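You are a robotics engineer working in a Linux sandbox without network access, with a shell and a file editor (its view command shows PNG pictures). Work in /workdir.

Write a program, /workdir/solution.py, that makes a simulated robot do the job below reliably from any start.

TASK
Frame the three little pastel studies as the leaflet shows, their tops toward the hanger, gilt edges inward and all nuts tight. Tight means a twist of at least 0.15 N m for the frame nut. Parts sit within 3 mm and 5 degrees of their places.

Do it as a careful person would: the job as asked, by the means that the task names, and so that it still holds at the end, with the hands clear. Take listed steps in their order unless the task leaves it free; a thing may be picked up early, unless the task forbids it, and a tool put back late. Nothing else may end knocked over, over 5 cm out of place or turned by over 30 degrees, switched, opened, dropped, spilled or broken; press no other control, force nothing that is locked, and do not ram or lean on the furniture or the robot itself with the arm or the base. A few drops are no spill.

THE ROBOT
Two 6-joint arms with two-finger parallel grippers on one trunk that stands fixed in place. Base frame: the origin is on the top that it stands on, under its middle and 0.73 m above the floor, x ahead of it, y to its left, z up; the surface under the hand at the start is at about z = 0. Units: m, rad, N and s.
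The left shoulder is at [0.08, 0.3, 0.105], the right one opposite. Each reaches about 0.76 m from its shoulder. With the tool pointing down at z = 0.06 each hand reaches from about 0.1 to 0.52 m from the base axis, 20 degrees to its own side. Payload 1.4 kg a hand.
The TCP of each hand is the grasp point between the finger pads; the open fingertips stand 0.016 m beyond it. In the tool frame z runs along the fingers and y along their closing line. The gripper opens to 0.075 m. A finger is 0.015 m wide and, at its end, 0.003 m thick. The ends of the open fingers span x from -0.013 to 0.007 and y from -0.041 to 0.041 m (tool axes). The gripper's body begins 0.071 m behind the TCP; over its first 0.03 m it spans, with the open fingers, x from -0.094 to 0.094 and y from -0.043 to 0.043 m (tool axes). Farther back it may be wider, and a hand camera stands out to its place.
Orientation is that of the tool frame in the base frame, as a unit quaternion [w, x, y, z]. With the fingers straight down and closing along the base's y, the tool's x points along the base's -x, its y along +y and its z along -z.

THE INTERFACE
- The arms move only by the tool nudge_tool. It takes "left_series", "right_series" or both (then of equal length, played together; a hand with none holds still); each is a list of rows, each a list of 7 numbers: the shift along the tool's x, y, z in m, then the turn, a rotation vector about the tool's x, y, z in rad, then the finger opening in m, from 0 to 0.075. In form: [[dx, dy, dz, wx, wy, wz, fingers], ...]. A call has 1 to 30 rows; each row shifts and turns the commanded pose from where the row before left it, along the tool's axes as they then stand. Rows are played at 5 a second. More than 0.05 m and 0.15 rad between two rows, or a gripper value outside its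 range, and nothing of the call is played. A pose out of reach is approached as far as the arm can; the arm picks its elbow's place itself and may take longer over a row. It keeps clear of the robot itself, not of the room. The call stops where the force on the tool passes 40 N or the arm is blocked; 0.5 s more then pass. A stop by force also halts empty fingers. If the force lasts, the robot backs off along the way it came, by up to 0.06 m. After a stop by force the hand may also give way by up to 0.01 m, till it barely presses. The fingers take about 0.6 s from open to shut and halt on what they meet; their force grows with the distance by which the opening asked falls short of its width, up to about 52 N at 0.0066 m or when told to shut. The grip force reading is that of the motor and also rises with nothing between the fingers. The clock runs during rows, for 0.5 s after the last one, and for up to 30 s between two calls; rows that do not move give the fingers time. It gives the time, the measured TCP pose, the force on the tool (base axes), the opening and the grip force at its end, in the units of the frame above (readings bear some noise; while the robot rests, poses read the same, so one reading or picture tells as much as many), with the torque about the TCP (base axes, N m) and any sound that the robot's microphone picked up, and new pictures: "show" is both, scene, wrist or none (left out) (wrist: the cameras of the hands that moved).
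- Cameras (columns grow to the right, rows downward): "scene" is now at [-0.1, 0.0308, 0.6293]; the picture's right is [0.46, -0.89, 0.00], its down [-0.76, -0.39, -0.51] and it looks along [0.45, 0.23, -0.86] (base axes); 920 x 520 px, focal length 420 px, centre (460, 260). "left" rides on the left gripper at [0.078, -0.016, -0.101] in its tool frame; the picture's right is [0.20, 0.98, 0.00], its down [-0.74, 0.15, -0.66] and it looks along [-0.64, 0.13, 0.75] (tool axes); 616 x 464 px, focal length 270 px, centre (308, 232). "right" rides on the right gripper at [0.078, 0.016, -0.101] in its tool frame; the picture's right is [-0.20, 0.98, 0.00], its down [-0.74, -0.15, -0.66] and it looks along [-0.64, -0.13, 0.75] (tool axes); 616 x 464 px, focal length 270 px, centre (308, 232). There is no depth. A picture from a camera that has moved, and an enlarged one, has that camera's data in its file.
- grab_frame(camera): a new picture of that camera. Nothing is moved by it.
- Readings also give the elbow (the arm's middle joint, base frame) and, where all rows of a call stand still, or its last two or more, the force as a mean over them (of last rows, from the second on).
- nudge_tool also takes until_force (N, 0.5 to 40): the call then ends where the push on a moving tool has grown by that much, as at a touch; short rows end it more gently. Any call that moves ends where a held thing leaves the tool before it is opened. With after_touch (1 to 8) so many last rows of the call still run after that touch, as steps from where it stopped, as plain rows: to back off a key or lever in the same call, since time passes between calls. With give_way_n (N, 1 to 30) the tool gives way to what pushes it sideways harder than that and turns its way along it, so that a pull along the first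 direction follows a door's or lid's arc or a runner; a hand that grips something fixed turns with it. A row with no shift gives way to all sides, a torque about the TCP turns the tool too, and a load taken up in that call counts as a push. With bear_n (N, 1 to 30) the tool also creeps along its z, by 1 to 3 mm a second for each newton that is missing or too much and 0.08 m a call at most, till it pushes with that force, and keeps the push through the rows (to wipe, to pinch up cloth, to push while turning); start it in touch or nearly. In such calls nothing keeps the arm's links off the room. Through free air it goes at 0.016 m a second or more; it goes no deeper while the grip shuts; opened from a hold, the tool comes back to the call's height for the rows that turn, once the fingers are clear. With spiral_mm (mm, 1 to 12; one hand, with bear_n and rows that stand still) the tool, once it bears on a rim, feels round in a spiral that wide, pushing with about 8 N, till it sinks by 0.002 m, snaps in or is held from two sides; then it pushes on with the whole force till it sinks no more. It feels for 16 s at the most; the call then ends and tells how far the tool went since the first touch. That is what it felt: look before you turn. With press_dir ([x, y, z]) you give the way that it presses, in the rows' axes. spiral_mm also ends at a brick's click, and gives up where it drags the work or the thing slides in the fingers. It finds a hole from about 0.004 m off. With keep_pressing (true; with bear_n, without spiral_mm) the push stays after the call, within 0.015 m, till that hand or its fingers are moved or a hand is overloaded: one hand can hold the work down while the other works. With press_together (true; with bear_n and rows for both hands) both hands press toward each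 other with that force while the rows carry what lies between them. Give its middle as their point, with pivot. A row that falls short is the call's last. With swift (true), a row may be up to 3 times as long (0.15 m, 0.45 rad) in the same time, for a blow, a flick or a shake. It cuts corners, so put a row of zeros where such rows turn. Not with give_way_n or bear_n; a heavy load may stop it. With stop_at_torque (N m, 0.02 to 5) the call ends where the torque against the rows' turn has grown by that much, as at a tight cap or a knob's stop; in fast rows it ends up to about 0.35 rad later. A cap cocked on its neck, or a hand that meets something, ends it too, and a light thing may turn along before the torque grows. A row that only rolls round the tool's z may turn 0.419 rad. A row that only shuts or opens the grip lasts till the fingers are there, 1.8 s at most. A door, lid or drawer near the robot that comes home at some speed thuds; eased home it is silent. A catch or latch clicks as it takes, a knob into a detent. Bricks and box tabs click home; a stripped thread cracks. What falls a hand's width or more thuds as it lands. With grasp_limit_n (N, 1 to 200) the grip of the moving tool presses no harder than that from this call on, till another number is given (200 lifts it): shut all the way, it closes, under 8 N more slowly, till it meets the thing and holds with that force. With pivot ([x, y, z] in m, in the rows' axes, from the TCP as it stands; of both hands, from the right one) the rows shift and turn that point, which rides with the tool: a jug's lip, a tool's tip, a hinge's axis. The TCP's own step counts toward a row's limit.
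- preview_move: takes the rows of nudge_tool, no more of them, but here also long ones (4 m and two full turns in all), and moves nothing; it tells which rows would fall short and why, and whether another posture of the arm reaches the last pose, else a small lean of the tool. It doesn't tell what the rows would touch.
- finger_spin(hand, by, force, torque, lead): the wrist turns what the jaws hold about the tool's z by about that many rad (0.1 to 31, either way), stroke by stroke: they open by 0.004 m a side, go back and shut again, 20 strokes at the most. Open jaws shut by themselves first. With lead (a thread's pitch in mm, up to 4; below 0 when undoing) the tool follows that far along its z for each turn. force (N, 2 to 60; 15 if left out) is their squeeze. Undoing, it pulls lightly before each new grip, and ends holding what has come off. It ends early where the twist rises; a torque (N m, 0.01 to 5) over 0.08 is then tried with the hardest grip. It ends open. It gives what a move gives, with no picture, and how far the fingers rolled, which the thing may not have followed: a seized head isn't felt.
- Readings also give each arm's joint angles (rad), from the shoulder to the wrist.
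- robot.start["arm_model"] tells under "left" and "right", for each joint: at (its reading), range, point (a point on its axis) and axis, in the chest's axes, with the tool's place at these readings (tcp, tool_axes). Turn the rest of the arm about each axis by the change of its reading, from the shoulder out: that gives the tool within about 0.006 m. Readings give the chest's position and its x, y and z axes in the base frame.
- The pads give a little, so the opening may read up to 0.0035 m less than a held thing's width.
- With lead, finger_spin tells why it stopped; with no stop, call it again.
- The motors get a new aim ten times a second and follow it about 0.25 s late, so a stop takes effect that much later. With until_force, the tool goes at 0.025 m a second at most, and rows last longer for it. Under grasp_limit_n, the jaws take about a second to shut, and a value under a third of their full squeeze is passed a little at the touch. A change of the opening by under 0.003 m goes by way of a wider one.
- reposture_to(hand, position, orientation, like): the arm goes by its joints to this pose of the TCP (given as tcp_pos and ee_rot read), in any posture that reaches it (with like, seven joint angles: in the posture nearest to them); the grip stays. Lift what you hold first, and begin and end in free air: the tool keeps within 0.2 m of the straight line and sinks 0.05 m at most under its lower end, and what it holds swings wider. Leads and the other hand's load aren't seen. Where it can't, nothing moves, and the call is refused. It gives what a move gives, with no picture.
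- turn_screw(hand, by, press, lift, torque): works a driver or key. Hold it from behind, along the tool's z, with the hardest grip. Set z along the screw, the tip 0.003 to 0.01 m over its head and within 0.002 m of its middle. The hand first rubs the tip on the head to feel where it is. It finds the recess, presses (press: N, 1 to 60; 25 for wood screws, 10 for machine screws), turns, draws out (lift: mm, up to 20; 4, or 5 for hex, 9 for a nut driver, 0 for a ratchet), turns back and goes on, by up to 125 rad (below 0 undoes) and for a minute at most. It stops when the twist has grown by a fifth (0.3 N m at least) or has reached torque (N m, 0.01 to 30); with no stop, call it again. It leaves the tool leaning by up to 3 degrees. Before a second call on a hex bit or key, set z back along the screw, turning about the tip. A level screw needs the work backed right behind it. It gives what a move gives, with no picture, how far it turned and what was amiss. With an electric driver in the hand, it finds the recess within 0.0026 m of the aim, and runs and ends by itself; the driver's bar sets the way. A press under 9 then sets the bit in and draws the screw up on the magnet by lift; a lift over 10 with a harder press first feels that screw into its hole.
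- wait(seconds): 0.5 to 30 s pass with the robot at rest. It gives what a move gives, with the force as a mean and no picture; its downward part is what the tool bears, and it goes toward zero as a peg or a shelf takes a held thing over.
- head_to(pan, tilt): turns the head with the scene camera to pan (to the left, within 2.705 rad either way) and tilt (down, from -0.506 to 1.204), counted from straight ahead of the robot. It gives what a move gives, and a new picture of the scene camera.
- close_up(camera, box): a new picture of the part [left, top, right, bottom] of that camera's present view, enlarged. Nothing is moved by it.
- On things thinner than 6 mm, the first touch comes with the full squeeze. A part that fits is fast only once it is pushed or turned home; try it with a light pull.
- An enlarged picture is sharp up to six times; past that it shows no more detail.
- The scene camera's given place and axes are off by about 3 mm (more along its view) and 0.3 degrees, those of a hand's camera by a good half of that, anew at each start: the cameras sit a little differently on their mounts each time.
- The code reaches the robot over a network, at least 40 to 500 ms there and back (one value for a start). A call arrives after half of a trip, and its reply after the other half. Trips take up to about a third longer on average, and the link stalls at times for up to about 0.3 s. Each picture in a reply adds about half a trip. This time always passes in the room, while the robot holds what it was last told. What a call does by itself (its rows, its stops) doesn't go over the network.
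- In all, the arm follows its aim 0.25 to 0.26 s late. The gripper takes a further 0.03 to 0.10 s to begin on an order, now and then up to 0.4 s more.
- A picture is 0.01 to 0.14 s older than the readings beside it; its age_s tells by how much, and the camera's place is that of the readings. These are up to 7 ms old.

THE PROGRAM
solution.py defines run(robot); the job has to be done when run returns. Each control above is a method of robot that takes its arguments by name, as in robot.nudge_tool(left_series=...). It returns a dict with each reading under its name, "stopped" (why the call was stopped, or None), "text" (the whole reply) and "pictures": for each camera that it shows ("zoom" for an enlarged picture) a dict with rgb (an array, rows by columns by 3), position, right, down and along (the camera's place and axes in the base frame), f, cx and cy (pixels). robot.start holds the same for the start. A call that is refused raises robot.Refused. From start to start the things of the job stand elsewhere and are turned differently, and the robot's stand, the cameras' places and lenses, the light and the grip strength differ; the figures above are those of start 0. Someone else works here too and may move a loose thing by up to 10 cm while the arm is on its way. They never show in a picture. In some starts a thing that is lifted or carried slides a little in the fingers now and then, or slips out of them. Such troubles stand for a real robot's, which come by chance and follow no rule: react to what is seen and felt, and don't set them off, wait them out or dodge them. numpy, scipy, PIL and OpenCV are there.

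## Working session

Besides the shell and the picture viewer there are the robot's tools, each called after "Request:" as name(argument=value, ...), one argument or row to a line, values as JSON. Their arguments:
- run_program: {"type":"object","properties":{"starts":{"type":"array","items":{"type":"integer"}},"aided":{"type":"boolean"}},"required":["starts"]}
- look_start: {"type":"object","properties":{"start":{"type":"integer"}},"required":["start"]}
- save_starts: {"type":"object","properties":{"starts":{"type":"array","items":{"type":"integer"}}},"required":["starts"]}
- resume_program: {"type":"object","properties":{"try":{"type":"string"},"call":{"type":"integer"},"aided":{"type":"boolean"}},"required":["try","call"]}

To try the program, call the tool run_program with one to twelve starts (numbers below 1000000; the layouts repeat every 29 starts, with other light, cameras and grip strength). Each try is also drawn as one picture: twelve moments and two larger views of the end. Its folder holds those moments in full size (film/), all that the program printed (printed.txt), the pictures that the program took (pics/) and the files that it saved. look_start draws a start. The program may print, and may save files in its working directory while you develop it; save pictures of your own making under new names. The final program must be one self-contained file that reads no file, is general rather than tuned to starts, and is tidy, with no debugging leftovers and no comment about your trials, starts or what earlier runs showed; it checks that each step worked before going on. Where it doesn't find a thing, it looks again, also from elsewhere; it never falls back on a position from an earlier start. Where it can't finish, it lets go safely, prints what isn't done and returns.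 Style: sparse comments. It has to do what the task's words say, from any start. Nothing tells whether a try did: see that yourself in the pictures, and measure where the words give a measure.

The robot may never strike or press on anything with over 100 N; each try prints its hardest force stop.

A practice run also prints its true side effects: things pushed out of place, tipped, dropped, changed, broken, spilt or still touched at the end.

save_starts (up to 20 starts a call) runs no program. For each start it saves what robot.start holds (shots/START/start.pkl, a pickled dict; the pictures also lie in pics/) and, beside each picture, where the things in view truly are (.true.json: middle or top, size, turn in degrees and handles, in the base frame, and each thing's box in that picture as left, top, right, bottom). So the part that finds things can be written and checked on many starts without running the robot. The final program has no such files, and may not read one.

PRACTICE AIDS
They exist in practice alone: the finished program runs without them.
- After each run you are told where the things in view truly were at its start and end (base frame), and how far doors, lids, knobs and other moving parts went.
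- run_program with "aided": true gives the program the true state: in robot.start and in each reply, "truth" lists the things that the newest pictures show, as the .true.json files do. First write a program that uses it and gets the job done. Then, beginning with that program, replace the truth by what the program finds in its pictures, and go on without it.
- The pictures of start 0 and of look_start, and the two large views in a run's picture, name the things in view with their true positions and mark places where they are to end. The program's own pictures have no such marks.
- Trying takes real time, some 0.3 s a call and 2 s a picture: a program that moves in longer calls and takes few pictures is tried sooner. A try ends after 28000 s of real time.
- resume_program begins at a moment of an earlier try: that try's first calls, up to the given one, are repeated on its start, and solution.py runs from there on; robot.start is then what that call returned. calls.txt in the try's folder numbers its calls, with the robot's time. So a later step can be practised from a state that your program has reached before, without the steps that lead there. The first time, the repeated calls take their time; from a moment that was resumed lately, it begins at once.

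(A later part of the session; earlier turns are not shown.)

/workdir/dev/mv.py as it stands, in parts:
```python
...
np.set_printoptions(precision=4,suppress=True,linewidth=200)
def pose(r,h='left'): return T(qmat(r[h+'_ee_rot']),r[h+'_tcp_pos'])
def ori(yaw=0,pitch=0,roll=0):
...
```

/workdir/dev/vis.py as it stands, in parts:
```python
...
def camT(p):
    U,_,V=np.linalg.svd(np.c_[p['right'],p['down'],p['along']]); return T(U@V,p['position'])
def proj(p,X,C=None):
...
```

View /tmp/m.png

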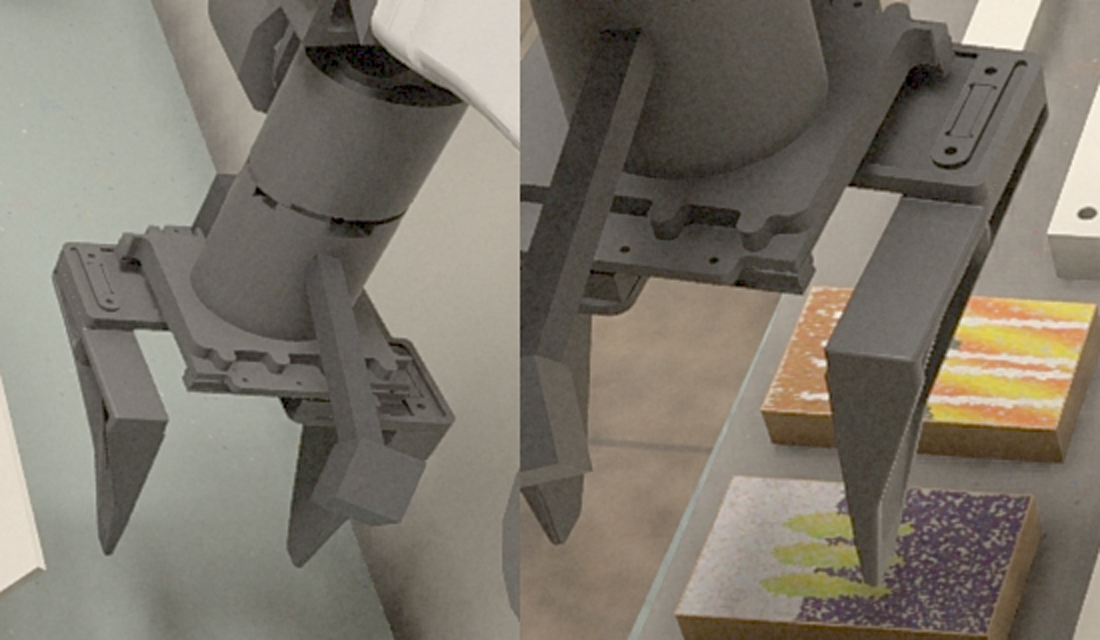

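```bash
mkdir -p /workdir/src; cd /workdir/src; cat > a_geom.py <<'EOF'
"""Frames three pastel studies with the left arm, guided by the scene and hand cameras."""
import cv2
import numpy as np
from scipy.spatial import ConvexHull
from scipy.spatial.transform import Rotation

MM = 0.001
DEG = np.pi / 180
UP = np.array([0.0, 0.0, 1.0])


# ---------------------------------------------------------------- rigid motions

def turn(v):
    return cv2.Rodrigues(np.array(v, float))[0]


def turn_of(R):
    return Rotation.from_matrix(R).as_rotvec()


def about_z(a):
    return turn([0, 0, a])


def frame(R=None, p=None):
    M = np.eye(4)
    if R is not None:
        M[:3, :3] = R
    if p is not None:
        M[:3, 3] = p
    return M


def inv(M):
    return frame(M[:3, :3].T, -M[:3, :3].T @ M[:3, 3])


def carry(M, X):
    return np.asarray(X, float) @ M[:3, :3].T + M[:3, 3]


def square(R):
    U, _, V = np.linalg.svd(R)
    return U @ V


def flat(x, y, z, yaw=0.0):
    return frame(about_z(yaw), [x, y, z])


def yaw_of(M):
    return np.arctan2(M[1, 0] - M[0, 1], M[0, 0] + M[1, 1])


def lean_of(M):
    return np.arccos(np.clip(M[2, 2], -1, 1))


def wrap(a):
    return (a + np.pi) % (2 * np.pi) - np.pi


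def moved(M, d):
    """M shifted by d[:3] and turned about its own origin by d[3:], in base axes."""
    d = np.asarray(d, float)
    return frame(turn(d[3:]) @ M[:3, :3] if len(d) > 3 else M[:3, :3], M[:3, 3] + d[:3])


def gap(A, B):
    """The d for which moved(A, d) is B."""
    return np.r_[B[:3, 3] - A[:3, 3], turn_of(B[:3, :3] @ A[:3, :3].T)]


def raised(M, h):
    return moved(M, UP * h)


def norm(v):
    return np.linalg.norm(v, axis=-1)


def unit(v):
    return v / np.maximum(norm(v), 1e-12)[..., None]
EOF
cat > b_shapes.py <<'EOF'
# ---------------------------------------------------------------- shapes of the parts

BRIGHT = np.array([0.33, 0.34, 0.33])
YELLOW = np.array([0.55, 0.3, -0.85])
ANY = np.zeros(3)


class Solid:
    """A convex lump, for sight lines and clearances."""

    def __init__(self, corners):
        self.corners = np.array(corners, float)
        planes = ConvexHull(self.corners).equations
        self.planes = planes[np.unique(planes.round(5), axis=0, return_index=True)[1]]

    def hides(self, eye, X, slack=-0.3 * MM):
        n, d = self.planes[:, :3], self.planes[:, 3] - slack
        a, b = eye @ n.T + d, X @ n.T + d
        t = a / np.where(np.abs(a - b) < 1e-12, 1e-12, a - b)
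        enter = np.where((a > 0) & (b <= 0), t, 0).max(1)
        leave = np.where((a <= 0) & (b > 0), t, 1).min(1)
        return (enter < leave) & ~((a > 0) & (b > 0)).any(1)

    def distance(self, X):
        return (X @ self.planes[:, :3].T + self.planes[:, 3]).max(-1)


def block(x, y, z):
    return Solid([[a * MM, b * MM, c * MM] for a in x for b in y for c in z])


def post(x, y, r, z, sides=8):
    return Solid([[(x + r * np.cos(a)) * MM, (y + r * np.sin(a)) * MM, c * MM]
                  for a in np.arange(sides) * 2 * np.pi / sides for c in z])


class Shape:
    """Solids and edge samples in mm; the origin is the middle of the underside."""

    def __init__(self, name, length, width, height):
        self.name = name
        self.size = np.array([length, width, height]) * MM
        self.solids, self.rows, self.holes = [], [], np.zeros((0, 3))

    def sample(self, p, along, inward, colour, span, faces=(0, 0, 0, 0, 0, 0), weight=1.0):
        self.rows.append(np.r_[np.array(p) * MM, along, inward, colour, faces, span * MM, weight])

    def line(self, a, b, inward, colour, **more):
        a, b = np.array(a, float), np.array(b, float)
        n = max(2, int(norm(b - a) / (3 if norm(b - a) < 40 else 5)))
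        for k in range(n):
            self.sample(a + (b - a) * (k + 1) / (n + 1), unit(b - a), inward, colour, norm(b - a) / n, **more)

    def rectangle(self, x, y, z, colour, **more):
        for k, s in enumerate((1, -1)):
            self.line([x[0], y[k], z], [x[1], y[k], z], [0, s, 0], colour, **more)
            self.line([x[k], y[0], z], [x[k], y[1], z], [s, 0, 0], colour, **more)

    def circle(self, x, y, z, r, colour, face=0, n=16, **more):
        for a in np.arange(n) * 2 * np.pi / n:
            out = np.array([np.cos(a), np.sin(a), 0])
            faces = np.r_[out, UP * face] if face else np.zeros(6)
            self.sample([x, y, z] + r * out, np.cross(UP, out), -out - UP * face, colour,
                        2 * np.pi * r / n, faces=faces, **more)

    def outline(self, x, y, z, colour, skip=None, **more):
        """The edges of a block, counted only where they bound its silhouette."""
        span, axes = np.array([x, y, z], float), np.eye(3)
        for k in range(3):
            i, j = (k + 1) % 3, (k + 2) % 3
            for u in (0, 1):
                for v in (0, 1):
                    a, b = np.zeros(3), np.zeros(3)
                    a[k], b[k] = span[k]
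                    a[i] = b[i] = span[i, u]
                    a[j] = b[j] = span[j, v]
                    if skip is None or not skip(*(a + b) / 2):
                        n1, n2 = axes[i] * (2 * u - 1), axes[j] * (2 * v - 1)
                        self.line(a, b, -n1 - n2, colour, faces=np.r_[n1, n2], **more)

    def bore(self, places, z, r=3.2):
        self.holes = np.array([[x, y, 0] for x, y in places]) * MM
        for x, y in places:
            self.circle(x, y, z, r, -BRIGHT, weight=2.0)

    def done(self):
        rows = np.array(self.rows)
        self.p, self.along, self.inward, self.colour, self.n1, self.n2 = np.split(rows[:, :18], 6, axis=1)
        self.span, self.weight = rows[:, 18], rows[:, 19]
        self.corners = np.vstack([s.corners for s in self.solids]) if self.solids else self.p
        return self


def both(v):
    return -v, v


MAT = 9 * MM
BOARD, POCKET_DEPTH, STUD_TOP, PIN_TOP = 12, 3, 60, 26
STUDS = [(x, y) for x in both(125) for y in both(68)]
PINS = [(x, y) for x in both(125) for y in both(35)]
POCKETS = {'pear': -74, 'birch': 0, 'hill': 74}


def make_back():
    s = Shape('back', 270, 156, BOARD)
    s.solids = [block(both(135), both(78), (0, BOARD - POCKET_DEPTH))]
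    s.solids += [post(x, y, 2.6, (BOARD, STUD_TOP), 6) for x, y in STUDS]
    s.solids += [post(x, y, 2.6, (BOARD, PIN_TOP), 6) for x, y in PINS]
    s.rectangle(both(135), both(78), BOARD, BRIGHT)
    for x in POCKETS.values():
        s.rectangle((x - 26.7, x + 26.7), both(43.2), BOARD, -BRIGHT, weight=0.7)
    return s.done()


def make_study():
    s = Shape('study', 52, 85, 15)
    s.solids = [block(both(26), both(42.5), (0, 15))]
    s.rectangle(both(26), both(42.5), 15, ANY)
    s.outline(both(26), both(42.5), (0, 15), ANY, skip=lambda x, y, z: z > 14, weight=0.7)
    return s.done()


def make_spacer(name, length, hole):
    s = Shape(name, length, 20, 18)
    s.solids = [block(both(length / 2), both(10), (0, 18))]
    s.rectangle(both(length / 2), both(10), 18, BRIGHT)
    s.bore([(x, 0) for x in both(hole)], 18)
    return s.done()


def make_moulding(name, length, hole, lap):
    """lap is the height range of the halved ends; the gilt strip lies toward +y."""
    s = Shape(name, length, 28, 14)
    mid = length / 2 - 29
    s.solids = [block(both(mid), both(14), (0, 14)), block(both(length / 2), both(14), lap)]
    s.outline(both(mid), both(14), (0, 14), -BRIGHT, skip=lambda x, y, z: abs(x) > 1 or y > 0 and z > 13)
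    for ends in ((-length / 2, -mid), (mid, length / 2)):
        s.outline(ends, both(14), lap, -BRIGHT, skip=lambda x, y, z: abs(x) < mid + 1)
    s.rectangle(both(mid), (9, 14), 14, YELLOW, weight=1.5)
    s.bore([(x, 0) for x in both(hole)], lap[1])
    return s.done()


def make_glazing():
    s = Shape('glazing', 270, 156, 3)
    s.solids = [block(both(135), both(78), (0, 3))]
    for x, y in STUDS:
        s.circle(x, y, 3, 6, BRIGHT, n=24, weight=2.0)
    s.bore(STUDS, 3)
    return s.done()


def make_nut():
    s = Shape('nut', 24, 24, 14)
    s.solids = [post(0, 0, 11.3, (0, 14), 12)]
    s.circle(0, 0, 13.6, 11.7, YELLOW, face=1, n=32)
    s.circle(0, 0, 0.4, 11.7, YELLOW, face=-1, n=32)
    s.bore([(0, 0)], 14, 3.4)
    return s.done()


BACK, STUDY, GLAZING, NUT = make_back(), make_study(), make_glazing(), make_nut()
LONG_SPACER = make_spacer('long spacer', 270, 125)
SHORT_SPACER = make_spacer('short spacer', 114, 35)
LONG_MOULDING = make_moulding('long moulding', 278, 125, (0, 7))
SHORT_MOULDING = make_moulding('short moulding', 164, 68, (7, 14))

PALM = block((-84, -4), both(45), (-92, -66))
LENS = Solid([np.array([0.085, -0.0175, -0.109]) + 0.016 * (a * np.array([0.2, 0.98, 0])
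              + b * np.array([-0.74, 0.15, -0.66]) + 0.6 * c * np.array([-0.64, 0.13, 0.75]))
              for a in both(1) for b in both(1) for c in both(1)])
STRUT = Solid([[x * MM, (y + dy) * MM, (z + dz) * MM] for x, y, z in ((-20, 0, -135), (82, -17, -120))
               for dy in both(7) for dz in both(7)])


def fingers(opening):
    """Two wedges and their slides, in the tool's frame."""
    h = opening / MM / 2
    wedge = [(6, 0, 17), (-3, 0, 17), (6, 3, 17), (-3, 3, 17), (-14, 0, 2), (9, 0, -66), (-44, 0, -66),
             (-44, 0, -50), (9, 26, -50), (9, 26, -66), (-44, 26, -66)]
    solids = [Solid([[x * MM, s * (h + y) * MM, z * MM] for x, y, z in wedge]) for s in both(1)]
    return solids + [block((-44, 9), (h - 38, h + 26), (-76, -63)), block((-92, -40), (-h - 26, 38 - h), (-76, -63))]
EOF
cat > c_fit.py <<'EOF'
# ---------------------------------------------------------------- fitting shapes to pictures

class Body:
    def __init__(self, shape, pose, name=''):
        self.shape, self.pose, self.name = shape, pose, name
        self.support, self.seen = 0.0, 0.0


class View:
    """A picture whose camera rides on the body mount, at offset."""

    def __init__(self, picture, mount, offset=np.eye(4), blockers=()):
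        self.rgb = picture['rgb']
        self.soft = cv2.GaussianBlur(self.rgb.astype(np.float32), (0, 0), 0.9)
        self.f, self.centre = picture['f'], np.array([picture['cx'], picture['cy']]) - 0.5
        self.mount, self.offset, self.blockers = mount, offset, list(blockers)

    @property
    def pose(self):
        return self.mount.pose @ self.offset

    def project(self, X):
        d = carry(inv(self.pose), X)
        return self.centre + self.f * d[..., :2] / np.maximum(d[..., 2:], 1e-3)

    def inside(self, X, border=2):
        uv = self.project(X)
        return ((uv > border) & (uv < np.array(self.rgb.shape[1::-1]) - 1 - border)).all(-1)

    def colours(self, uv):
        uv = np.asarray(uv, np.float32)
        grid = uv.reshape(uv.shape[0], -1, 2)
        return cv2.remap(self.soft, grid[..., 0], grid[..., 1], cv2.INTER_LINEAR,
                         borderMode=cv2.BORDER_REPLICATE).reshape(uv.shape[:-1] + (3,))

    def clear(self, X, bodies):
        """Which of the points X are in the picture and hidden by nothing."""
        free, eye = self.inside(X), self.pose[:3, 3]
        lumps = [(b.pose, b.shape.solids, -0.3 * MM) for b in bodies if b.shape is not GLAZING]
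        lumps += [(carrier.pose, solids, slack) for carrier, solids, slack in self.blockers]
        for pose, solids, slack in lumps:
            back = inv(pose)
            local, origin = carry(back, X), carry(back, eye)
            for solid in solids:
                if free.any():
                    free[free] = ~solid.hides(origin, local[free], slack)
        return free


def camera_pose(picture):
    return frame(square(np.c_[picture['right'], picture['down'], picture['along']]), picture['position'])


def edge_evidence(view, body, bodies, reach):
    """For each visible edge sample, the strongest image edges across it within reach (m)."""
    s, R, C = body.shape, body.pose[:3, :3], view.pose
    X = carry(body.pose, s.p)
    sight = unit(C[:3, 3] - X) @ R
    a, b = (s.n1 * sight).sum(1), (s.n2 * sight).sum(1)
    keep = np.flatnonzero((a * b < 0) | ~s.n1.any(1))
    keep = keep[view.clear(X[keep], bodies)] if len(keep) else keep
    if len(keep) < 3:
        return None
    X = X[keep]
    uv = view.project(X)
    step = view.project(X + s.along[keep] @ R.T * 0.1 * MM) - uv
    along = unit(step)
    across = np.c_[-along[:, 1], along[:, 0]]
    d = carry(inv(C), X)
    scale = view.f / d[:, 2]
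    slope = (np.c_[across, -(across * d[:, :2]).sum(1) / d[:, 2]] * scale[:, None]) @ C[:3, :3].T
    sense = np.sign((slope * (s.inward[keep] @ R.T)).sum(1))
    length = norm(step) / (0.1 * MM) * s.span[keep]
    half = int(np.clip(reach * np.percentile(scale, 70), 4, 70))
    sideways = np.linspace(-0.4, 0.4, 5)[None, :] * np.clip(length, 1, 10)[:, None]
    grid = (uv[:, None, None] + np.arange(-half - 2, half + 3)[None, :, None, None] * across[:, None, None]
            + sideways[:, None, :, None] * along[:, None, None])
    profile = view.colours(grid).mean(2)
    change = (profile[:, 2:] - profile[:, :-2]) / 2
    colour = s.colour[keep]
    signed = (change * colour[:, None]).sum(2) * sense[:, None]
    g = np.where(colour.any(1)[:, None], signed, norm(change) / np.sqrt(3))
    left, mid, right = g[:, :-2], g[:, 1:-1], g[:, 2:]
    peak = np.where((mid > left) & (mid >= right) & (mid > 0.8), mid, 0)
    best = np.argsort(-peak, axis=1)[:, :6]
    pick = lambda v: np.take_along_axis(v, best, 1)
    fine = 0.5 * pick(left - right) / np.minimum(pick(left - 2 * mid + right), -1e-6)
    height = pick(peak)
    strength = height / (height + 3.0) * np.sqrt(height / np.maximum(height[:, :1], 1e-6)).clip(0.45, 1)
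    return dict(view=view, body=body, X=X, slope=slope, scale=scale, index=keep,
                at=best - half + np.clip(fine, -0.5, 0.5), strength=strength,
                weight=s.weight[keep] * np.minimum(1, length / 6))


class Problem:
    """Edge evidence, linear in the motions of the free bodies."""

    def __init__(self, views, fitted, bodies, free, reach):
        self.found = [e for v in views for b in fitted if b in free or v.mount in free
                      for e in [edge_evidence(v, b, bodies, reach)] if e]
        rows = []
        for e in self.found:
            J = np.zeros((len(e['X']), 6 * len(free)))
            for k, b in enumerate(free):
                sign = (b is e['body']) - (b is e['view'].mount)
                if sign:
                    J[:, 6 * k:6 * k + 6] = sign * np.c_[e['slope'], np.cross(e['X'] - b.pose[:3, 3], e['slope'])]
            rows.append(J)
        if rows:
            self.J = np.vstack(rows)
            for key in ('at', 'strength', 'weight', 'scale'):
                setattr(self, key, np.concatenate([e[key] for e in self.found]))
            self.noise = np.hypot(0.5, 0.15 * MM * self.scale)

    def match(self, d, blur):
        """Per sample: how well an image edge agrees after the motion d, and where that edge is."""
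        width = np.hypot(2 * self.noise, blur * self.scale)
        fit = self.strength * np.exp(-0.5 * ((self.at - (self.J @ d)[:, None]) / width[:, None]) ** 2)
        k = fit.argmax(1)
        rows = np.arange(len(k))
        return fit[rows, k], self.at[rows, k], width

    def settle(self, d, mean, stiffness, blurs):
        for blur in blurs:
            fit, at, width = self.match(d, blur)
            w = fit * self.weight / width ** 2
            information = (self.J * w[:, None]).T @ self.J
            d = np.linalg.solve(information + stiffness, self.J.T @ (w * at) + stiffness @ mean)
        score = self.match(d, blurs[-1])[0] @ self.weight - 0.5 * (d - mean) @ stiffness @ (d - mean)
        return score, d, information

    def candidates(self, mean, spread, blur, tries, rng):
        """The best of many motions drawn from the prior."""
        some = rng.permutation(len(self.J))[:500]
        offsets = np.arange(-90, 91)
        width = np.hypot(2 * self.noise, blur * self.scale)[some, None, None]
        table = (self.strength[some, :, None] * np.exp(-0.5 * ((self.at[some, :, None] - offsets) / width) ** 2)).max(1)
        table *= self.weight[some, None]
        draws = mean + (rng.standard_normal((tries, len(mean))) * rng.uniform(0.3, 1.3, (tries, 1))) @ spread.T
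        for shrink in (0.3, 0.12, 0):
            shift = np.clip(np.rint(draws @ self.J[some].T).astype(int) + 90, 0, 180)
            best = draws[np.argsort(-table[np.arange(len(some)), shift].sum(1))[:24]]
            noise = rng.standard_normal((24 * 40, len(mean))) @ spread.T * shrink
            draws = np.vstack([best, np.repeat(best, 40, 0) + noise])
        return list(best[::2])


def fit(views, fitted, bodies, priors, reach, tries=0):
    """Moves the bodies in priors {body: (pose, sigmas or covariance root)} till the fitted ones match the views.

    Sets each fitted body's support (share of its visible edges found) and seen (their amount),
    and returns the covariance of the poses."""
    free = list(priors)
    spread = np.zeros((6 * len(free),) * 2)
    for k, b in enumerate(free):
        root = np.array(priors[b][1], float)
        spread[6 * k:6 * k + 6, 6 * k:6 * k + 6] = root if root.ndim == 2 else np.diag(root)
    stiffness = np.linalg.inv(spread @ spread.T)
    rng, information = np.random.default_rng(0), 0 * stiffness
    for b in fitted:
        b.support = b.seen = 0.0
    stages = [(reach, tries), (max(reach / 3, 2.5 * MM), 0), (2 * MM, 0)]
    for span, count in stages[0 if tries or reach > 3 * MM else 1:]:
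        problem = Problem(views, fitted, bodies, free, span)
        if not problem.found:
            return spread @ spread.T
        mean = np.concatenate([gap(b.pose, priors[b][0]) for b in free])
        blur = min(span / 5, 2.5 * MM)
        starts = [0 * mean] + (problem.candidates(mean, spread, blur, count, rng) if count else [])
        blurs = np.r_[blur, blur, blur, blur / 2, blur / 2, blur / 4, blur / 4, 0, 0] if span > 2 * MM else np.zeros(5)
        _, d, information = max((problem.settle(d, mean, stiffness, blurs) for d in starts), key=lambda r: r[0])
        for k, b in enumerate(free):
            b.pose = moved(b.pose, d[6 * k:6 * k + 6])
    agree = np.minimum(problem.match(d, 0.2 * MM)[0] / 0.45, 1)
    for e, a in zip(problem.found, np.split(agree, np.cumsum([len(e['X']) for e in problem.found]))):
        e['body'].support += a @ e['weight']
        e['body'].seen += e['weight'].sum()
    for b in fitted:
        b.support /= max(b.seen, 1e-6)
    return np.linalg.inv(information + stiffness)


def lying(shift, yaw, lift=0.01 * MM, lean=0.005 * DEG):
    return [shift, shift, lift, lean, lean, yaw]


def loose(shift, angle):
    return [shift] * 3 + [angle] * 3
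EOF
cd ../dev; cat > lib.py <<'EOF'
import glob, json, pickle, time
for _f in sorted(glob.glob('/workdir/src/[a-z]_*.py')):
    exec(compile(open(_f).read(),_f,'exec'))
from PIL import Image
np.set_printoptions(precision=4,suppress=True,linewidth=200)
def save(a,n='/tmp/m.png'): Image.fromarray(np.clip(a,0,255).astype(np.uint8)).save(n)
def load(path):
    p=json.load(open(path.replace('.png','')+'.json')); p={k:(np.array(v) if isinstance(v,list) else v) for k,v in p.items()}
    p['rgb']=np.array(Image.open(path.replace('.png','')+'.png').convert('RGB')); return p
def draw(view,fitted,bodies,k=1,gamma=0.8):
    im=cv2.resize((255*(view.rgb/255.)**gamma).astype(np.uint8),None,fx=k,fy=k,interpolation=cv2.INTER_CUBIC)
    for b in fitted:
        e=edge_evidence(view,b,bodies,2*MM)
        if not e: continue
        uv=view.project(e['X']); ok=((e['strength']*np.exp(-0.5*(e['at']/1.3)**2)).max(1))>0.2
        for (u,v),o in zip(uv,ok): cv2.circle(im,(int(((u+.5)*k-.5)*16),int(((v+.5)*k-.5)*16)),14,(0,255,0) if o else (255,0,0),-1,cv2.LINE_AA,4)
    return im
SH={'frame back':BACK,'long spacer':LONG_SPACER,'short spacer':SHORT_SPACER,'long moulding':LONG_MOULDING,'short moulding':SHORT_MOULDING,'glazing sheet':GLAZING,'frame nut':NUT}
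def truth_bodies(things):
    out=[]
    for t in things:
        s=SH.get(t['name'],STUDY if 'study' in t['name'] else None)
        if s is None: continue
        yaw=t['yaw']*DEG+(np.pi if s in (BACK,STUDY) else 0)
        M=flat(t['centre'][0],t['centre'][1],t['foot_top_z'][0],yaw)
        if s is BACK: M=M@frame(None,[0,0.0115,0])
        out.append(Body(s,M,t['name']))
    return out
def qpose(r,h='left'):
    q=r[h+'_ee_rot']; return frame(Rotation.from_quat([q[1],q[2],q[3],q[0]]).as_matrix(),r[h+'_tcp_pos'])
def fmt(M): return '[%.1f %.1f %.1f | yaw %.2f lean %.2f]'%(*(M[:3,3]*1000),yaw_of(M)/DEG,lean_of(M)/DEG)
def fd(d): return '[%s | %s]'%(' '.join('%.1f'%(x*1000) for x in d[:3]),' '.join('%.2f'%(x/DEG) for x in d[3:]))
EOF
cat > t_b.py <<'EOF'
from lib import *
import sys
s=sys.argv[1]
st,log=pickle.load(open('../runs/007_start%s/log.pkl'%s,'rb'))
B=truth_bodies(log[0]['truth']); print(len(B))
cam=Body(None,camera_pose(log[0]['pictures']['scene'])); C0=cam.pose.copy()
V=[View(r['pictures']['zoom'],cam) for r in log[1:4]]
t=time.time()
fit(V,B,B,{cam:(C0,loose(4*MM,0.4*DEG))},8*MM,1000); print(time.time()-t,fd(gap(C0,cam.pose)))
T0={b:b.pose.copy() for b in B}
for b in B: fit(V,[b],B,{b:(b.pose,lying(2*MM,1*DEG))},5*MM,300)
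print(time.time()-t)
pr={b:(T0[b],lying(1*MM,1*DEG)) for b in B}; pr[cam]=(C0,loose(4*MM,0.4*DEG))
fit(V,B,B,pr,3*MM); print(time.time()-t,fd(gap(C0,cam.pose)))
for b in B: print(b.name,fmt(b.pose),fd(gap(T0[b],b.pose)),'%.2f %.0f'%(b.support,b.seen))
save(np.vstack([draw(v,B,B) for v in V]))
EOF
python3 t_b.py 7
```

```text
16
0.2684648036956787 [3.3 0.5 -3.3 | -0.31 0.07 -0.19]
0.638669490814209
0.8007347583770752 [4.0 0.7 -1.9 | -0.34 0.15 -0.18]
frame back [504.9 148.8 9.0 | yaw -2.18 lean 0.00] [0.5 0.3 0.0 | 0.00 -0.00 -0.18] 0.95 526
little hill study [397.6 295.1 9.0 | yaw -2.09 lean 0.00] [0.6 0.1 0.0 | 0.00 -0.00 -0.09] 0.92 154
little birch study [553.4 289.2 9.0 | yaw -2.15 lean 0.00] [0.4 0.2 0.0 | 0.00 -0.00 -0.15] 0.95 156
little pear study [475.6 292.0 9.0 | yaw -1.96 lean 0.00] [0.6 -0.0 0.0 | 0.00 -0.00 0.04] 0.97 114
long spacer [740.5 298.0 9.0 | yaw 177.78 lean 0.00] [-0.5 0.0 -0.0 | 0.00 0.00 -0.22] 1.00 171
short spacer [210.1 79.9 9.0 | yaw -92.15 lean 0.00] [0.1 -0.1 -0.0 | -0.00 -0.00 -0.15] 1.00 77
long moulding [324.5 140.6 9.0 | yaw -92.10 lean 0.00] [0.5 -0.4 -0.0 | -0.00 0.00 -0.10] 0.98 312
short moulding [216.4 249.9 9.0 | yaw -92.12 lean 0.00] [0.4 -0.1 -0.0 | -0.00 -0.00 -0.12] 0.87 155
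long spacer [738.7 250.1 9.0 | yaw 177.79 lean 0.00] [-0.3 0.1 -0.0 | 0.00 0.00 -0.21] 1.00 177
short spacer [155.1 82.0 9.0 | yaw -92.14 lean 0.00] [0.1 0.0 -0.0 | -0.00 -0.00 -0.14] 1.00 80
long moulding [268.6 142.8 9.0 | yaw -92.14 lean 0.00] [0.6 -0.2 -0.0 | -0.00 0.00 -0.14] 0.97 245
short moulding [161.3 252.1 9.0 | yaw -92.16 lean 0.00] [-0.7 0.1 -0.0 | -0.00 -0.00 -0.16] 0.87 161
glazing sheet [750.1 24.3 35.0 | yaw -92.17 lean 0.00] [0.1 0.3 0.0 | -0.00 0.00 -0.17] 0.82 130
frame nut [750.9 198.9 9.0 | yaw 178.00 lean 0.00] [-1.1 -0.1 -0.0 | -0.00 0.00 -0.00] 0.67 27
frame nut [690.8 201.4 9.0 | yaw 178.00 lean 0.00] [-1.2 -0.6 -0.0 | 0.00 0.00 -0.00] 0.65 57
frame nut [330.7 315.2 9.0 | yaw 178.00 lean 0.00] [-0.3 0.2 -0.0 | -0.00 0.00 0.00] 0.68 65
```

View /tmp/m.png

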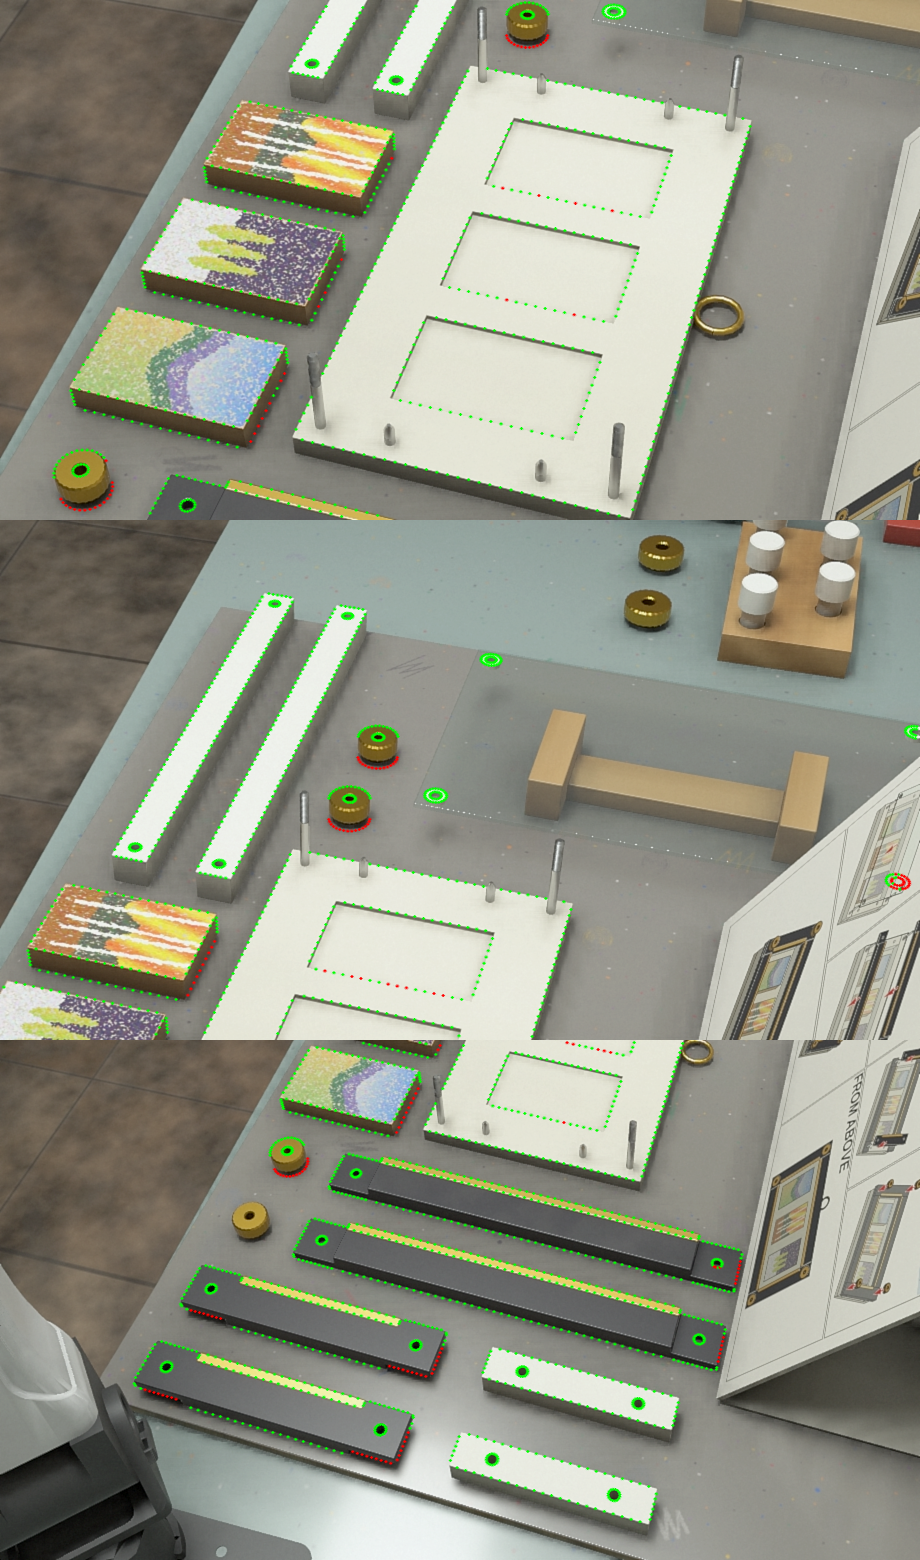

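```bash
cd /workdir/src; python3 - <<'EOF'
import re
s=open('b_shapes.py').read()
s=s.replace("""    s.solids = [post(0, 0, 11.3, (0, 14), 12)]
    s.circle(0, 0, 13.6, 11.7, YELLOW, face=1, n=32)
    s.circle(0, 0, 0.4, 11.7, YELLOW, face=-1, n=32)
""","""    s.solids = [post(0, 0, 11.3, (4, 14), 12), post(0, 0, 8, (0, 4))]
    s.circle(0, 0, 13.6, 11.7, YELLOW, face=1, n=32)
    s.circle(0, 0, 4, 11.7, YELLOW, face=-1, n=32)
""")
open('b_shapes.py','w').write(s)
EOF
cd ../dev; cat > t_c.py <<'EOF'
from lib import *
import sys
out={}
for s in sys.argv[1:]:
  st,log=pickle.load(open('../runs/007_start%s/log.pkl'%s,'rb'))
  B=truth_bodies(log[0]['truth'])
  if sum(b.shape is NUT for b in B)==3:
      b=[b for b in B if b.shape is NUT][-1]; B.append(Body(NUT,b.pose@frame(None,[0.056,0,0]),'frame nut'))
  cam=Body(None,camera_pose(log[0]['pictures']['scene'])); C0=cam.pose.copy()
  V=[View(r['pictures']['zoom'],cam) for r in log[1:4]]
  fit(V,B,B,{cam:(C0,loose(4*MM,0.4*DEG))},8*MM,1000)
  T0={b:b.pose.copy() for b in B}
  for b in B: fit(V,[b],B,{b:(b.pose,lying(2*MM,1*DEG))},5*MM,300)
  pr={b:(T0[b],lying(1*MM,1*DEG)) for b in B}; pr[cam]=(C0,loose(4*MM,0.4*DEG))
  fit(V,B,B,pr,3*MM)
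  off=inv(qpose(st))@camera_pose(st['pictures']['left'])
  ims=[]; rec=[]; W=[]
  for r in log[4:-7]:
    p=r['pictures']['left']; R0=camera_pose(p)@inv(off)
    tool=Body(None,R0.copy())
    v=View(p,tool,off,[(tool,fingers(0.075)+[PALM],1.5*MM)])
    t=time.time()
    fit([v],B,B,{tool:(R0,loose(6*MM,3.5*DEG))},35*MM,4000)
    sup=sum(b.support*b.seen for b in B)/sum(b.seen for b in B)
    q=np.array(r['left_joint angles'])[[0,1,3,4,5,6]]
    d=gap(R0,tool.pose)
    print(s,q.round(2),fd(d),'tool',fd(np.r_[d[:3]@R0[:3,:3],d[3:]@R0[:3,:3]]),'%.2f %d %.1fs'%(sup,sum(b.seen for b in B),time.time()-t))
    ims.append(draw(v,B,B)); rec.append((q,R0,tool.pose.copy(),sup)); W.append(v)
  out[s]=(st['arm_model'],st['chest position'],rec)
  pickle.dump((B,V,W,cam),open('/tmp/fit%s.pkl'%s,'wb'))
pickle.dump(out,open('/tmp/rec.pkl','wb'))
save(np.vstack([np.hstack([ims[0],ims[4]]),np.hstack([ims[8],ims[13]])]))
EOF
python3 t_c.py 6 7 9
```

```text
6 [0.12 0.43 1.39 1.32 1.57 0.12] [0.4 6.6 1.1 | 0.00 8.38 2.05] tool [-0.4 6.6 -1.1 | 0.00 8.37 -2.06] 0.96 522 0.2s
6 [0.34 0.53 1.4  1.22 1.57 0.34] [2.6 15.5 1.3 | 1.84 8.24 2.12] tool [-2.6 15.5 -1.2 | -1.83 8.25 -2.08] 0.82 475 0.2s
6 [0.35 0.53 1.25 1.36 1.58 0.34] [2.2 -1.4 -0.8 | 2.43 8.18 2.14] tool [-2.2 -1.4 0.8 | -2.44 8.19 -2.10] 0.60 568 0.2s
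6 [0.29 0.89 0.62 1.23 1.66 0.28] [4.6 3.5 -4.5 | 3.97 0.83 4.12] tool [-2.4 3.6 5.9 | -5.30 0.74 -2.20] 0.36 387 0.1s
6 [0.02 0.9  0.74 1.02 1.58 0.02] [-3.2 2.8 -20.5 | 1.33 8.79 1.64] tool [12.4 2.7 16.6 | -1.96 8.79 -0.79] 0.61 242 0.1s
6 [0.11 0.54 1.19 1.38 1.58 0.1 ] [7.0 4.9 5.7 | 0.73 5.86 2.08] tool [-7.2 4.9 -5.4 | -0.77 5.86 -2.05] 0.77 463 0.1s
6 [0.03 0.44 1.4  1.32 1.57 1.08] [-0.3 1.4 -2.0 | -0.48 8.19 1.80] tool [-1.1 1.0 2.0 | -6.83 4.55 -1.79] 0.79 647 0.2s
6 [-0.09  0.47  1.46  1.22  1.57  1.48] [-1.2 -2.5 -3.6 | -1.41 8.09 1.82] tool [2.5 1.2 3.6 | -8.09 1.46 -1.80] 0.86 587 0.1s
6 [0.01 0.68 1.04 1.21 1.57 1.58] [-3.9 7.5 -13.9 | 0.01 8.45 0.39] tool [-7.5 6.8 12.7 | -8.45 -0.10 -0.37] 0.71 478 0.1s
6 [ 0.21 -0.02  1.95  1.22  1.57  1.78] [1.4 7.5 -5.7 | 0.49 8.13 2.15] tool [-7.5 -1.4 5.7 | -8.13 -0.47 -2.13] 0.88 689 0.2s
6 [ 0.12 -0.41  2.38  1.19  1.57  1.69] [0.2 1.5 -5.0 | -0.13 8.09 1.85] tool [-1.5 -0.3 5.0 | -8.09 0.16 -1.82] 0.91 526 0.1s
6 [0.36 0.04 1.88 1.22 1.57 0.37] [2.8 12.6 0.6 | 1.86 7.96 2.02] tool [-2.9 12.6 -0.7 | -1.94 7.93 -2.04] 0.95 811 0.2s
6 [ 1.02  0.08  1.96  1.11  1.57 -0.54] [14.6 -0.9 -0.4 | 6.63 5.71 2.30] tool [-1.1 14.5 0.3 | 5.66 6.67 -2.30] 0.73 442 0.1s
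6 [ 0.65  0.21  1.8   1.12  1.57 -0.92] [5.9 -11.4 -2.6 | 4.33 7.04 1.88] tool [-11.4 5.8 2.6 | 7.02 4.37 -1.87] 0.59 652 0.1s
6 [ 0.65  0.21  1.7   1.24  1.57 -0.92] [6.4 -11.7 -2.7 | 4.53 7.19 1.89] tool [-11.7 6.4 2.6 | 7.20 4.53 -1.87] 0.57 681 0.1s
6 [ 0.46  0.66  1.08  1.36  1.57 -1.1 ] [2.2 -2.5 -7.6 | 3.87 7.59 0.97] tool [-2.4 1.8 7.7 | 7.55 3.94 -0.94] 0.67 541 0.1s
6 [ 0.16  0.49  1.33  1.34  1.58 -1.4 ] [-0.4 7.4 -5.5 | 0.46 7.98 1.82] tool [7.3 -0.3 5.6 | 7.99 0.49 -1.76] 0.83 868 0.2s
7 [0.13 0.44 1.37 1.33 1.57 0.13] [-0.3 -0.6 -3.1 | 1.01 -0.49 5.56] tool [0.3 -0.6 3.1 | -1.00 -0.51 -5.56] 0.92 485 0.1s
7 [0.35 0.54 1.39 1.22 1.57 0.35] [0.3 -0.3 -3.3 | 0.86 -0.55 5.52] tool [-0.3 -0.3 3.3 | -0.83 -0.58 -5.52] 0.91 401 0.1s
7 [0.35 0.55 1.24 1.36 1.57 0.35] [0.3 -2.2 -3.8 | 0.85 -0.80 5.34] tool [-0.4 -2.2 3.8 | -0.81 -0.83 -5.34] 0.88 496 0.1s
7 [0.29 0.9  0.61 1.29 1.67 0.28] [-0.6 -2.8 -2.7 | -1.07 -0.42 5.21] tool [1.5 -2.8 2.3 | -0.79 -0.44 -5.26] 0.93 382 0.1s
7 [0.02 0.89 0.75 1.01 1.59 0.02] [-0.3 -2.3 -2.7 | -1.88 -0.05 5.12] tool [1.5 -2.3 2.2 | -0.75 -0.02 -5.40] 0.94 251 0.1s
7 [0.12 0.55 1.2  1.4  1.57 0.12] [-0.0 -0.5 -3.3 | 1.02 -0.53 5.51] tool [0.0 -0.5 3.3 | -1.01 -0.52 -5.52] 0.92 446 0.1s
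7 [0.04 0.44 1.4  1.32 1.57 1.08] [3.6 -0.1 -3.4 | 1.25 -0.46 5.22] tool [-1.7 -3.2 3.3 | -0.20 -1.28 -5.23] 0.92 593 0.1s
7 [-0.09  0.47  1.44  1.22  1.57  1.48] [4.5 2.9 -3.4 | 1.17 -0.16 5.32] tool [-2.9 -4.5 3.4 | 0.15 -1.19 -5.32] 0.90 479 0.1s
7 [0.01 0.7  1.   1.23 1.57 1.58] [4.4 4.8 -2.2 | -0.38 -0.13 5.60] tool [-4.8 -3.8 3.1 | 0.16 -0.82 -5.55] 0.97 493 0.1s
7 [ 0.2  -0.01  1.94  1.21  1.57  1.77] [5.2 4.6 -3.5 | 1.08 -0.59 5.61] tool [-4.7 -5.2 3.5 | 0.60 -1.12 -5.60] 0.90 763 0.2s
7 [ 0.11 -0.43  2.38  1.19  1.57  1.68] [4.9 4.4 -3.8 | 1.01 -0.65 5.30] tool [-4.4 -4.9 3.9 | 0.66 -1.06 -5.29] 0.92 548 0.1s
7 [0.37 0.04 1.89 1.21 1.57 0.37] [0.3 -0.2 -3.4 | 0.91 -0.78 5.67] tool [-0.3 -0.1 3.4 | -0.93 -0.79 -5.67] 0.95 802 0.2s
7 [ 1.02  0.08  1.96  1.11  1.57 -0.55] [-3.4 4.4 -4.1 | 0.42 -1.51 5.71] tool [4.4 -3.4 4.2 | -1.50 0.40 -5.71] 0.97 462 0.1s
7 [ 0.65  0.22  1.8   1.12  1.57 -0.92] [-3.9 2.9 -3.2 | 0.69 -1.25 5.35] tool [2.9 -3.9 3.2 | -1.25 0.72 -5.35] 0.88 662 0.2s
7 [ 0.65  0.21  1.7   1.24  1.57 -0.92] [-4.4 3.2 -3.3 | 0.77 -1.18 5.33] tool [3.2 -4.4 3.3 | -1.14 0.76 -5.34] 0.90 754 0.2s
7 [ 0.47  0.67  1.02  1.45  1.58 -1.1 ] [-5.2 1.9 -2.8 | 0.68 -1.28 5.32] tool [1.9 -5.3 2.8 | -1.27 0.72 -5.32] 0.92 574 0.1s
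7 [ 0.17  0.48  1.32  1.34  1.58 -1.4 ] [-5.3 2.8 -2.4 | 0.99 -0.72 5.26] tool [2.8 -5.3 2.4 | -0.67 0.95 -5.28] 0.91 799 0.2s
9 [0.13 0.44 1.38 1.32 1.57 0.13] [0.5 2.6 0.2 | -1.47 1.91 -1.18] tool [-0.5 2.6 -0.2 | 1.47 1.91 1.17] 0.89 499 0.1s
9 [0.35 0.54 1.38 1.22 1.56 0.35] [0.4 4.7 -0.1 | -0.97 2.27 -1.20] tool [-0.4 4.7 0.0 | 0.96 2.28 1.18] 0.90 452 0.1s
9 [0.35 0.54 1.23 1.36 1.56 0.35] [1.3 3.8 -0.4 | -0.95 2.11 -1.25] tool [-1.3 3.8 0.4 | 0.95 2.12 1.24] 0.94 494 0.1s
9 [0.29 0.91 0.6  1.3  1.66 0.28] [-1.6 3.8 -3.9 | -0.30 2.16 -1.92] tool [2.8 3.8 3.1 | 0.94 2.18 1.68] 0.88 367 0.1s
9 [0.02 0.91 0.71 1.04 1.59 0.02] [-1.3 2.7 -4.0 | -0.78 2.08 -1.90] tool [3.0 2.7 3.0 | 1.57 2.08 1.32] 0.95 251 0.1s
9 [0.12 0.55 1.19 1.41 1.58 0.12] [0.6 3.2 -0.4 | -1.46 1.77 -1.21] tool [-0.5 3.2 0.4 | 1.47 1.76 1.22] 0.89 452 0.1s
9 [0.03 0.44 1.4  1.31 1.57 1.07] [-2.1 0.4 -0.1 | -1.58 1.63 -1.50] tool [0.7 2.0 0.1 | -0.62 2.18 1.50] 0.89 577 0.1s
9 [-0.09  0.47  1.45  1.21  1.57  1.48] [-2.1 -1.1 -0.2 | -1.60 1.54 -1.43] tool [1.1 2.1 0.2 | -1.52 1.62 1.42] 0.87 515 0.1s
9 [0.01 0.69 1.01 1.23 1.57 1.57] [-3.5 2.4 -2.7 | -1.56 1.65 -1.59] tool [-2.4 4.0 1.8 | -1.64 1.87 1.22] 0.92 538 0.1s
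9 [ 0.21 -0.01  1.94  1.21  1.57  1.78] [-2.3 1.4 -0.8 | -0.98 1.94 -1.14] tool [-1.4 2.3 0.8 | -1.93 0.98 1.14] 0.92 746 0.1s
9 [ 0.11 -0.43  2.37  1.2   1.58  1.68] [-2.6 -0.7 -0.5 | -1.39 1.68 -1.40] tool [0.7 2.6 0.4 | -1.68 1.39 1.40] 0.89 557 0.1s
9 [0.36 0.03 1.9  1.21 1.57 0.37] [0.5 3.8 0.1 | -0.83 1.92 -1.16] tool [-0.5 3.8 -0.1 | 0.82 1.93 1.15] 0.92 789 0.2s
9 [ 1.02  0.08  1.96  1.11  1.57 -0.55] [3.1 6.4 -2.9 | 1.09 1.63 -0.99] tool [6.3 3.1 2.9 | 1.62 1.10 0.98] 0.94 431 0.1s
9 [ 0.64  0.22  1.8   1.12  1.57 -0.93] [1.7 2.3 -2.5 | 0.13 1.96 -1.37] tool [2.3 1.7 2.5 | 1.96 0.13 1.37] 0.88 651 0.1s
9 [ 0.64  0.21  1.7   1.24  1.57 -0.93] [1.6 2.2 -2.6 | 0.28 2.08 -1.36] tool [2.1 1.7 2.6 | 2.07 0.30 1.37] 0.88 706 0.1s
9 [ 0.46  0.67  1.02  1.44  1.58 -1.11] [1.0 1.4 -3.3 | -0.57 2.04 -1.39] tool [1.4 1.0 3.3 | 2.04 -0.57 1.39] 0.87 545 0.1s
9 [ 0.16  0.5   1.31  1.35  1.58 -1.4 ] [1.2 -0.5 -2.9 | -1.40 1.87 -1.32] tool [-0.5 1.2 2.8 | 1.86 -1.37 1.36] 0.88 844 0.2s
```

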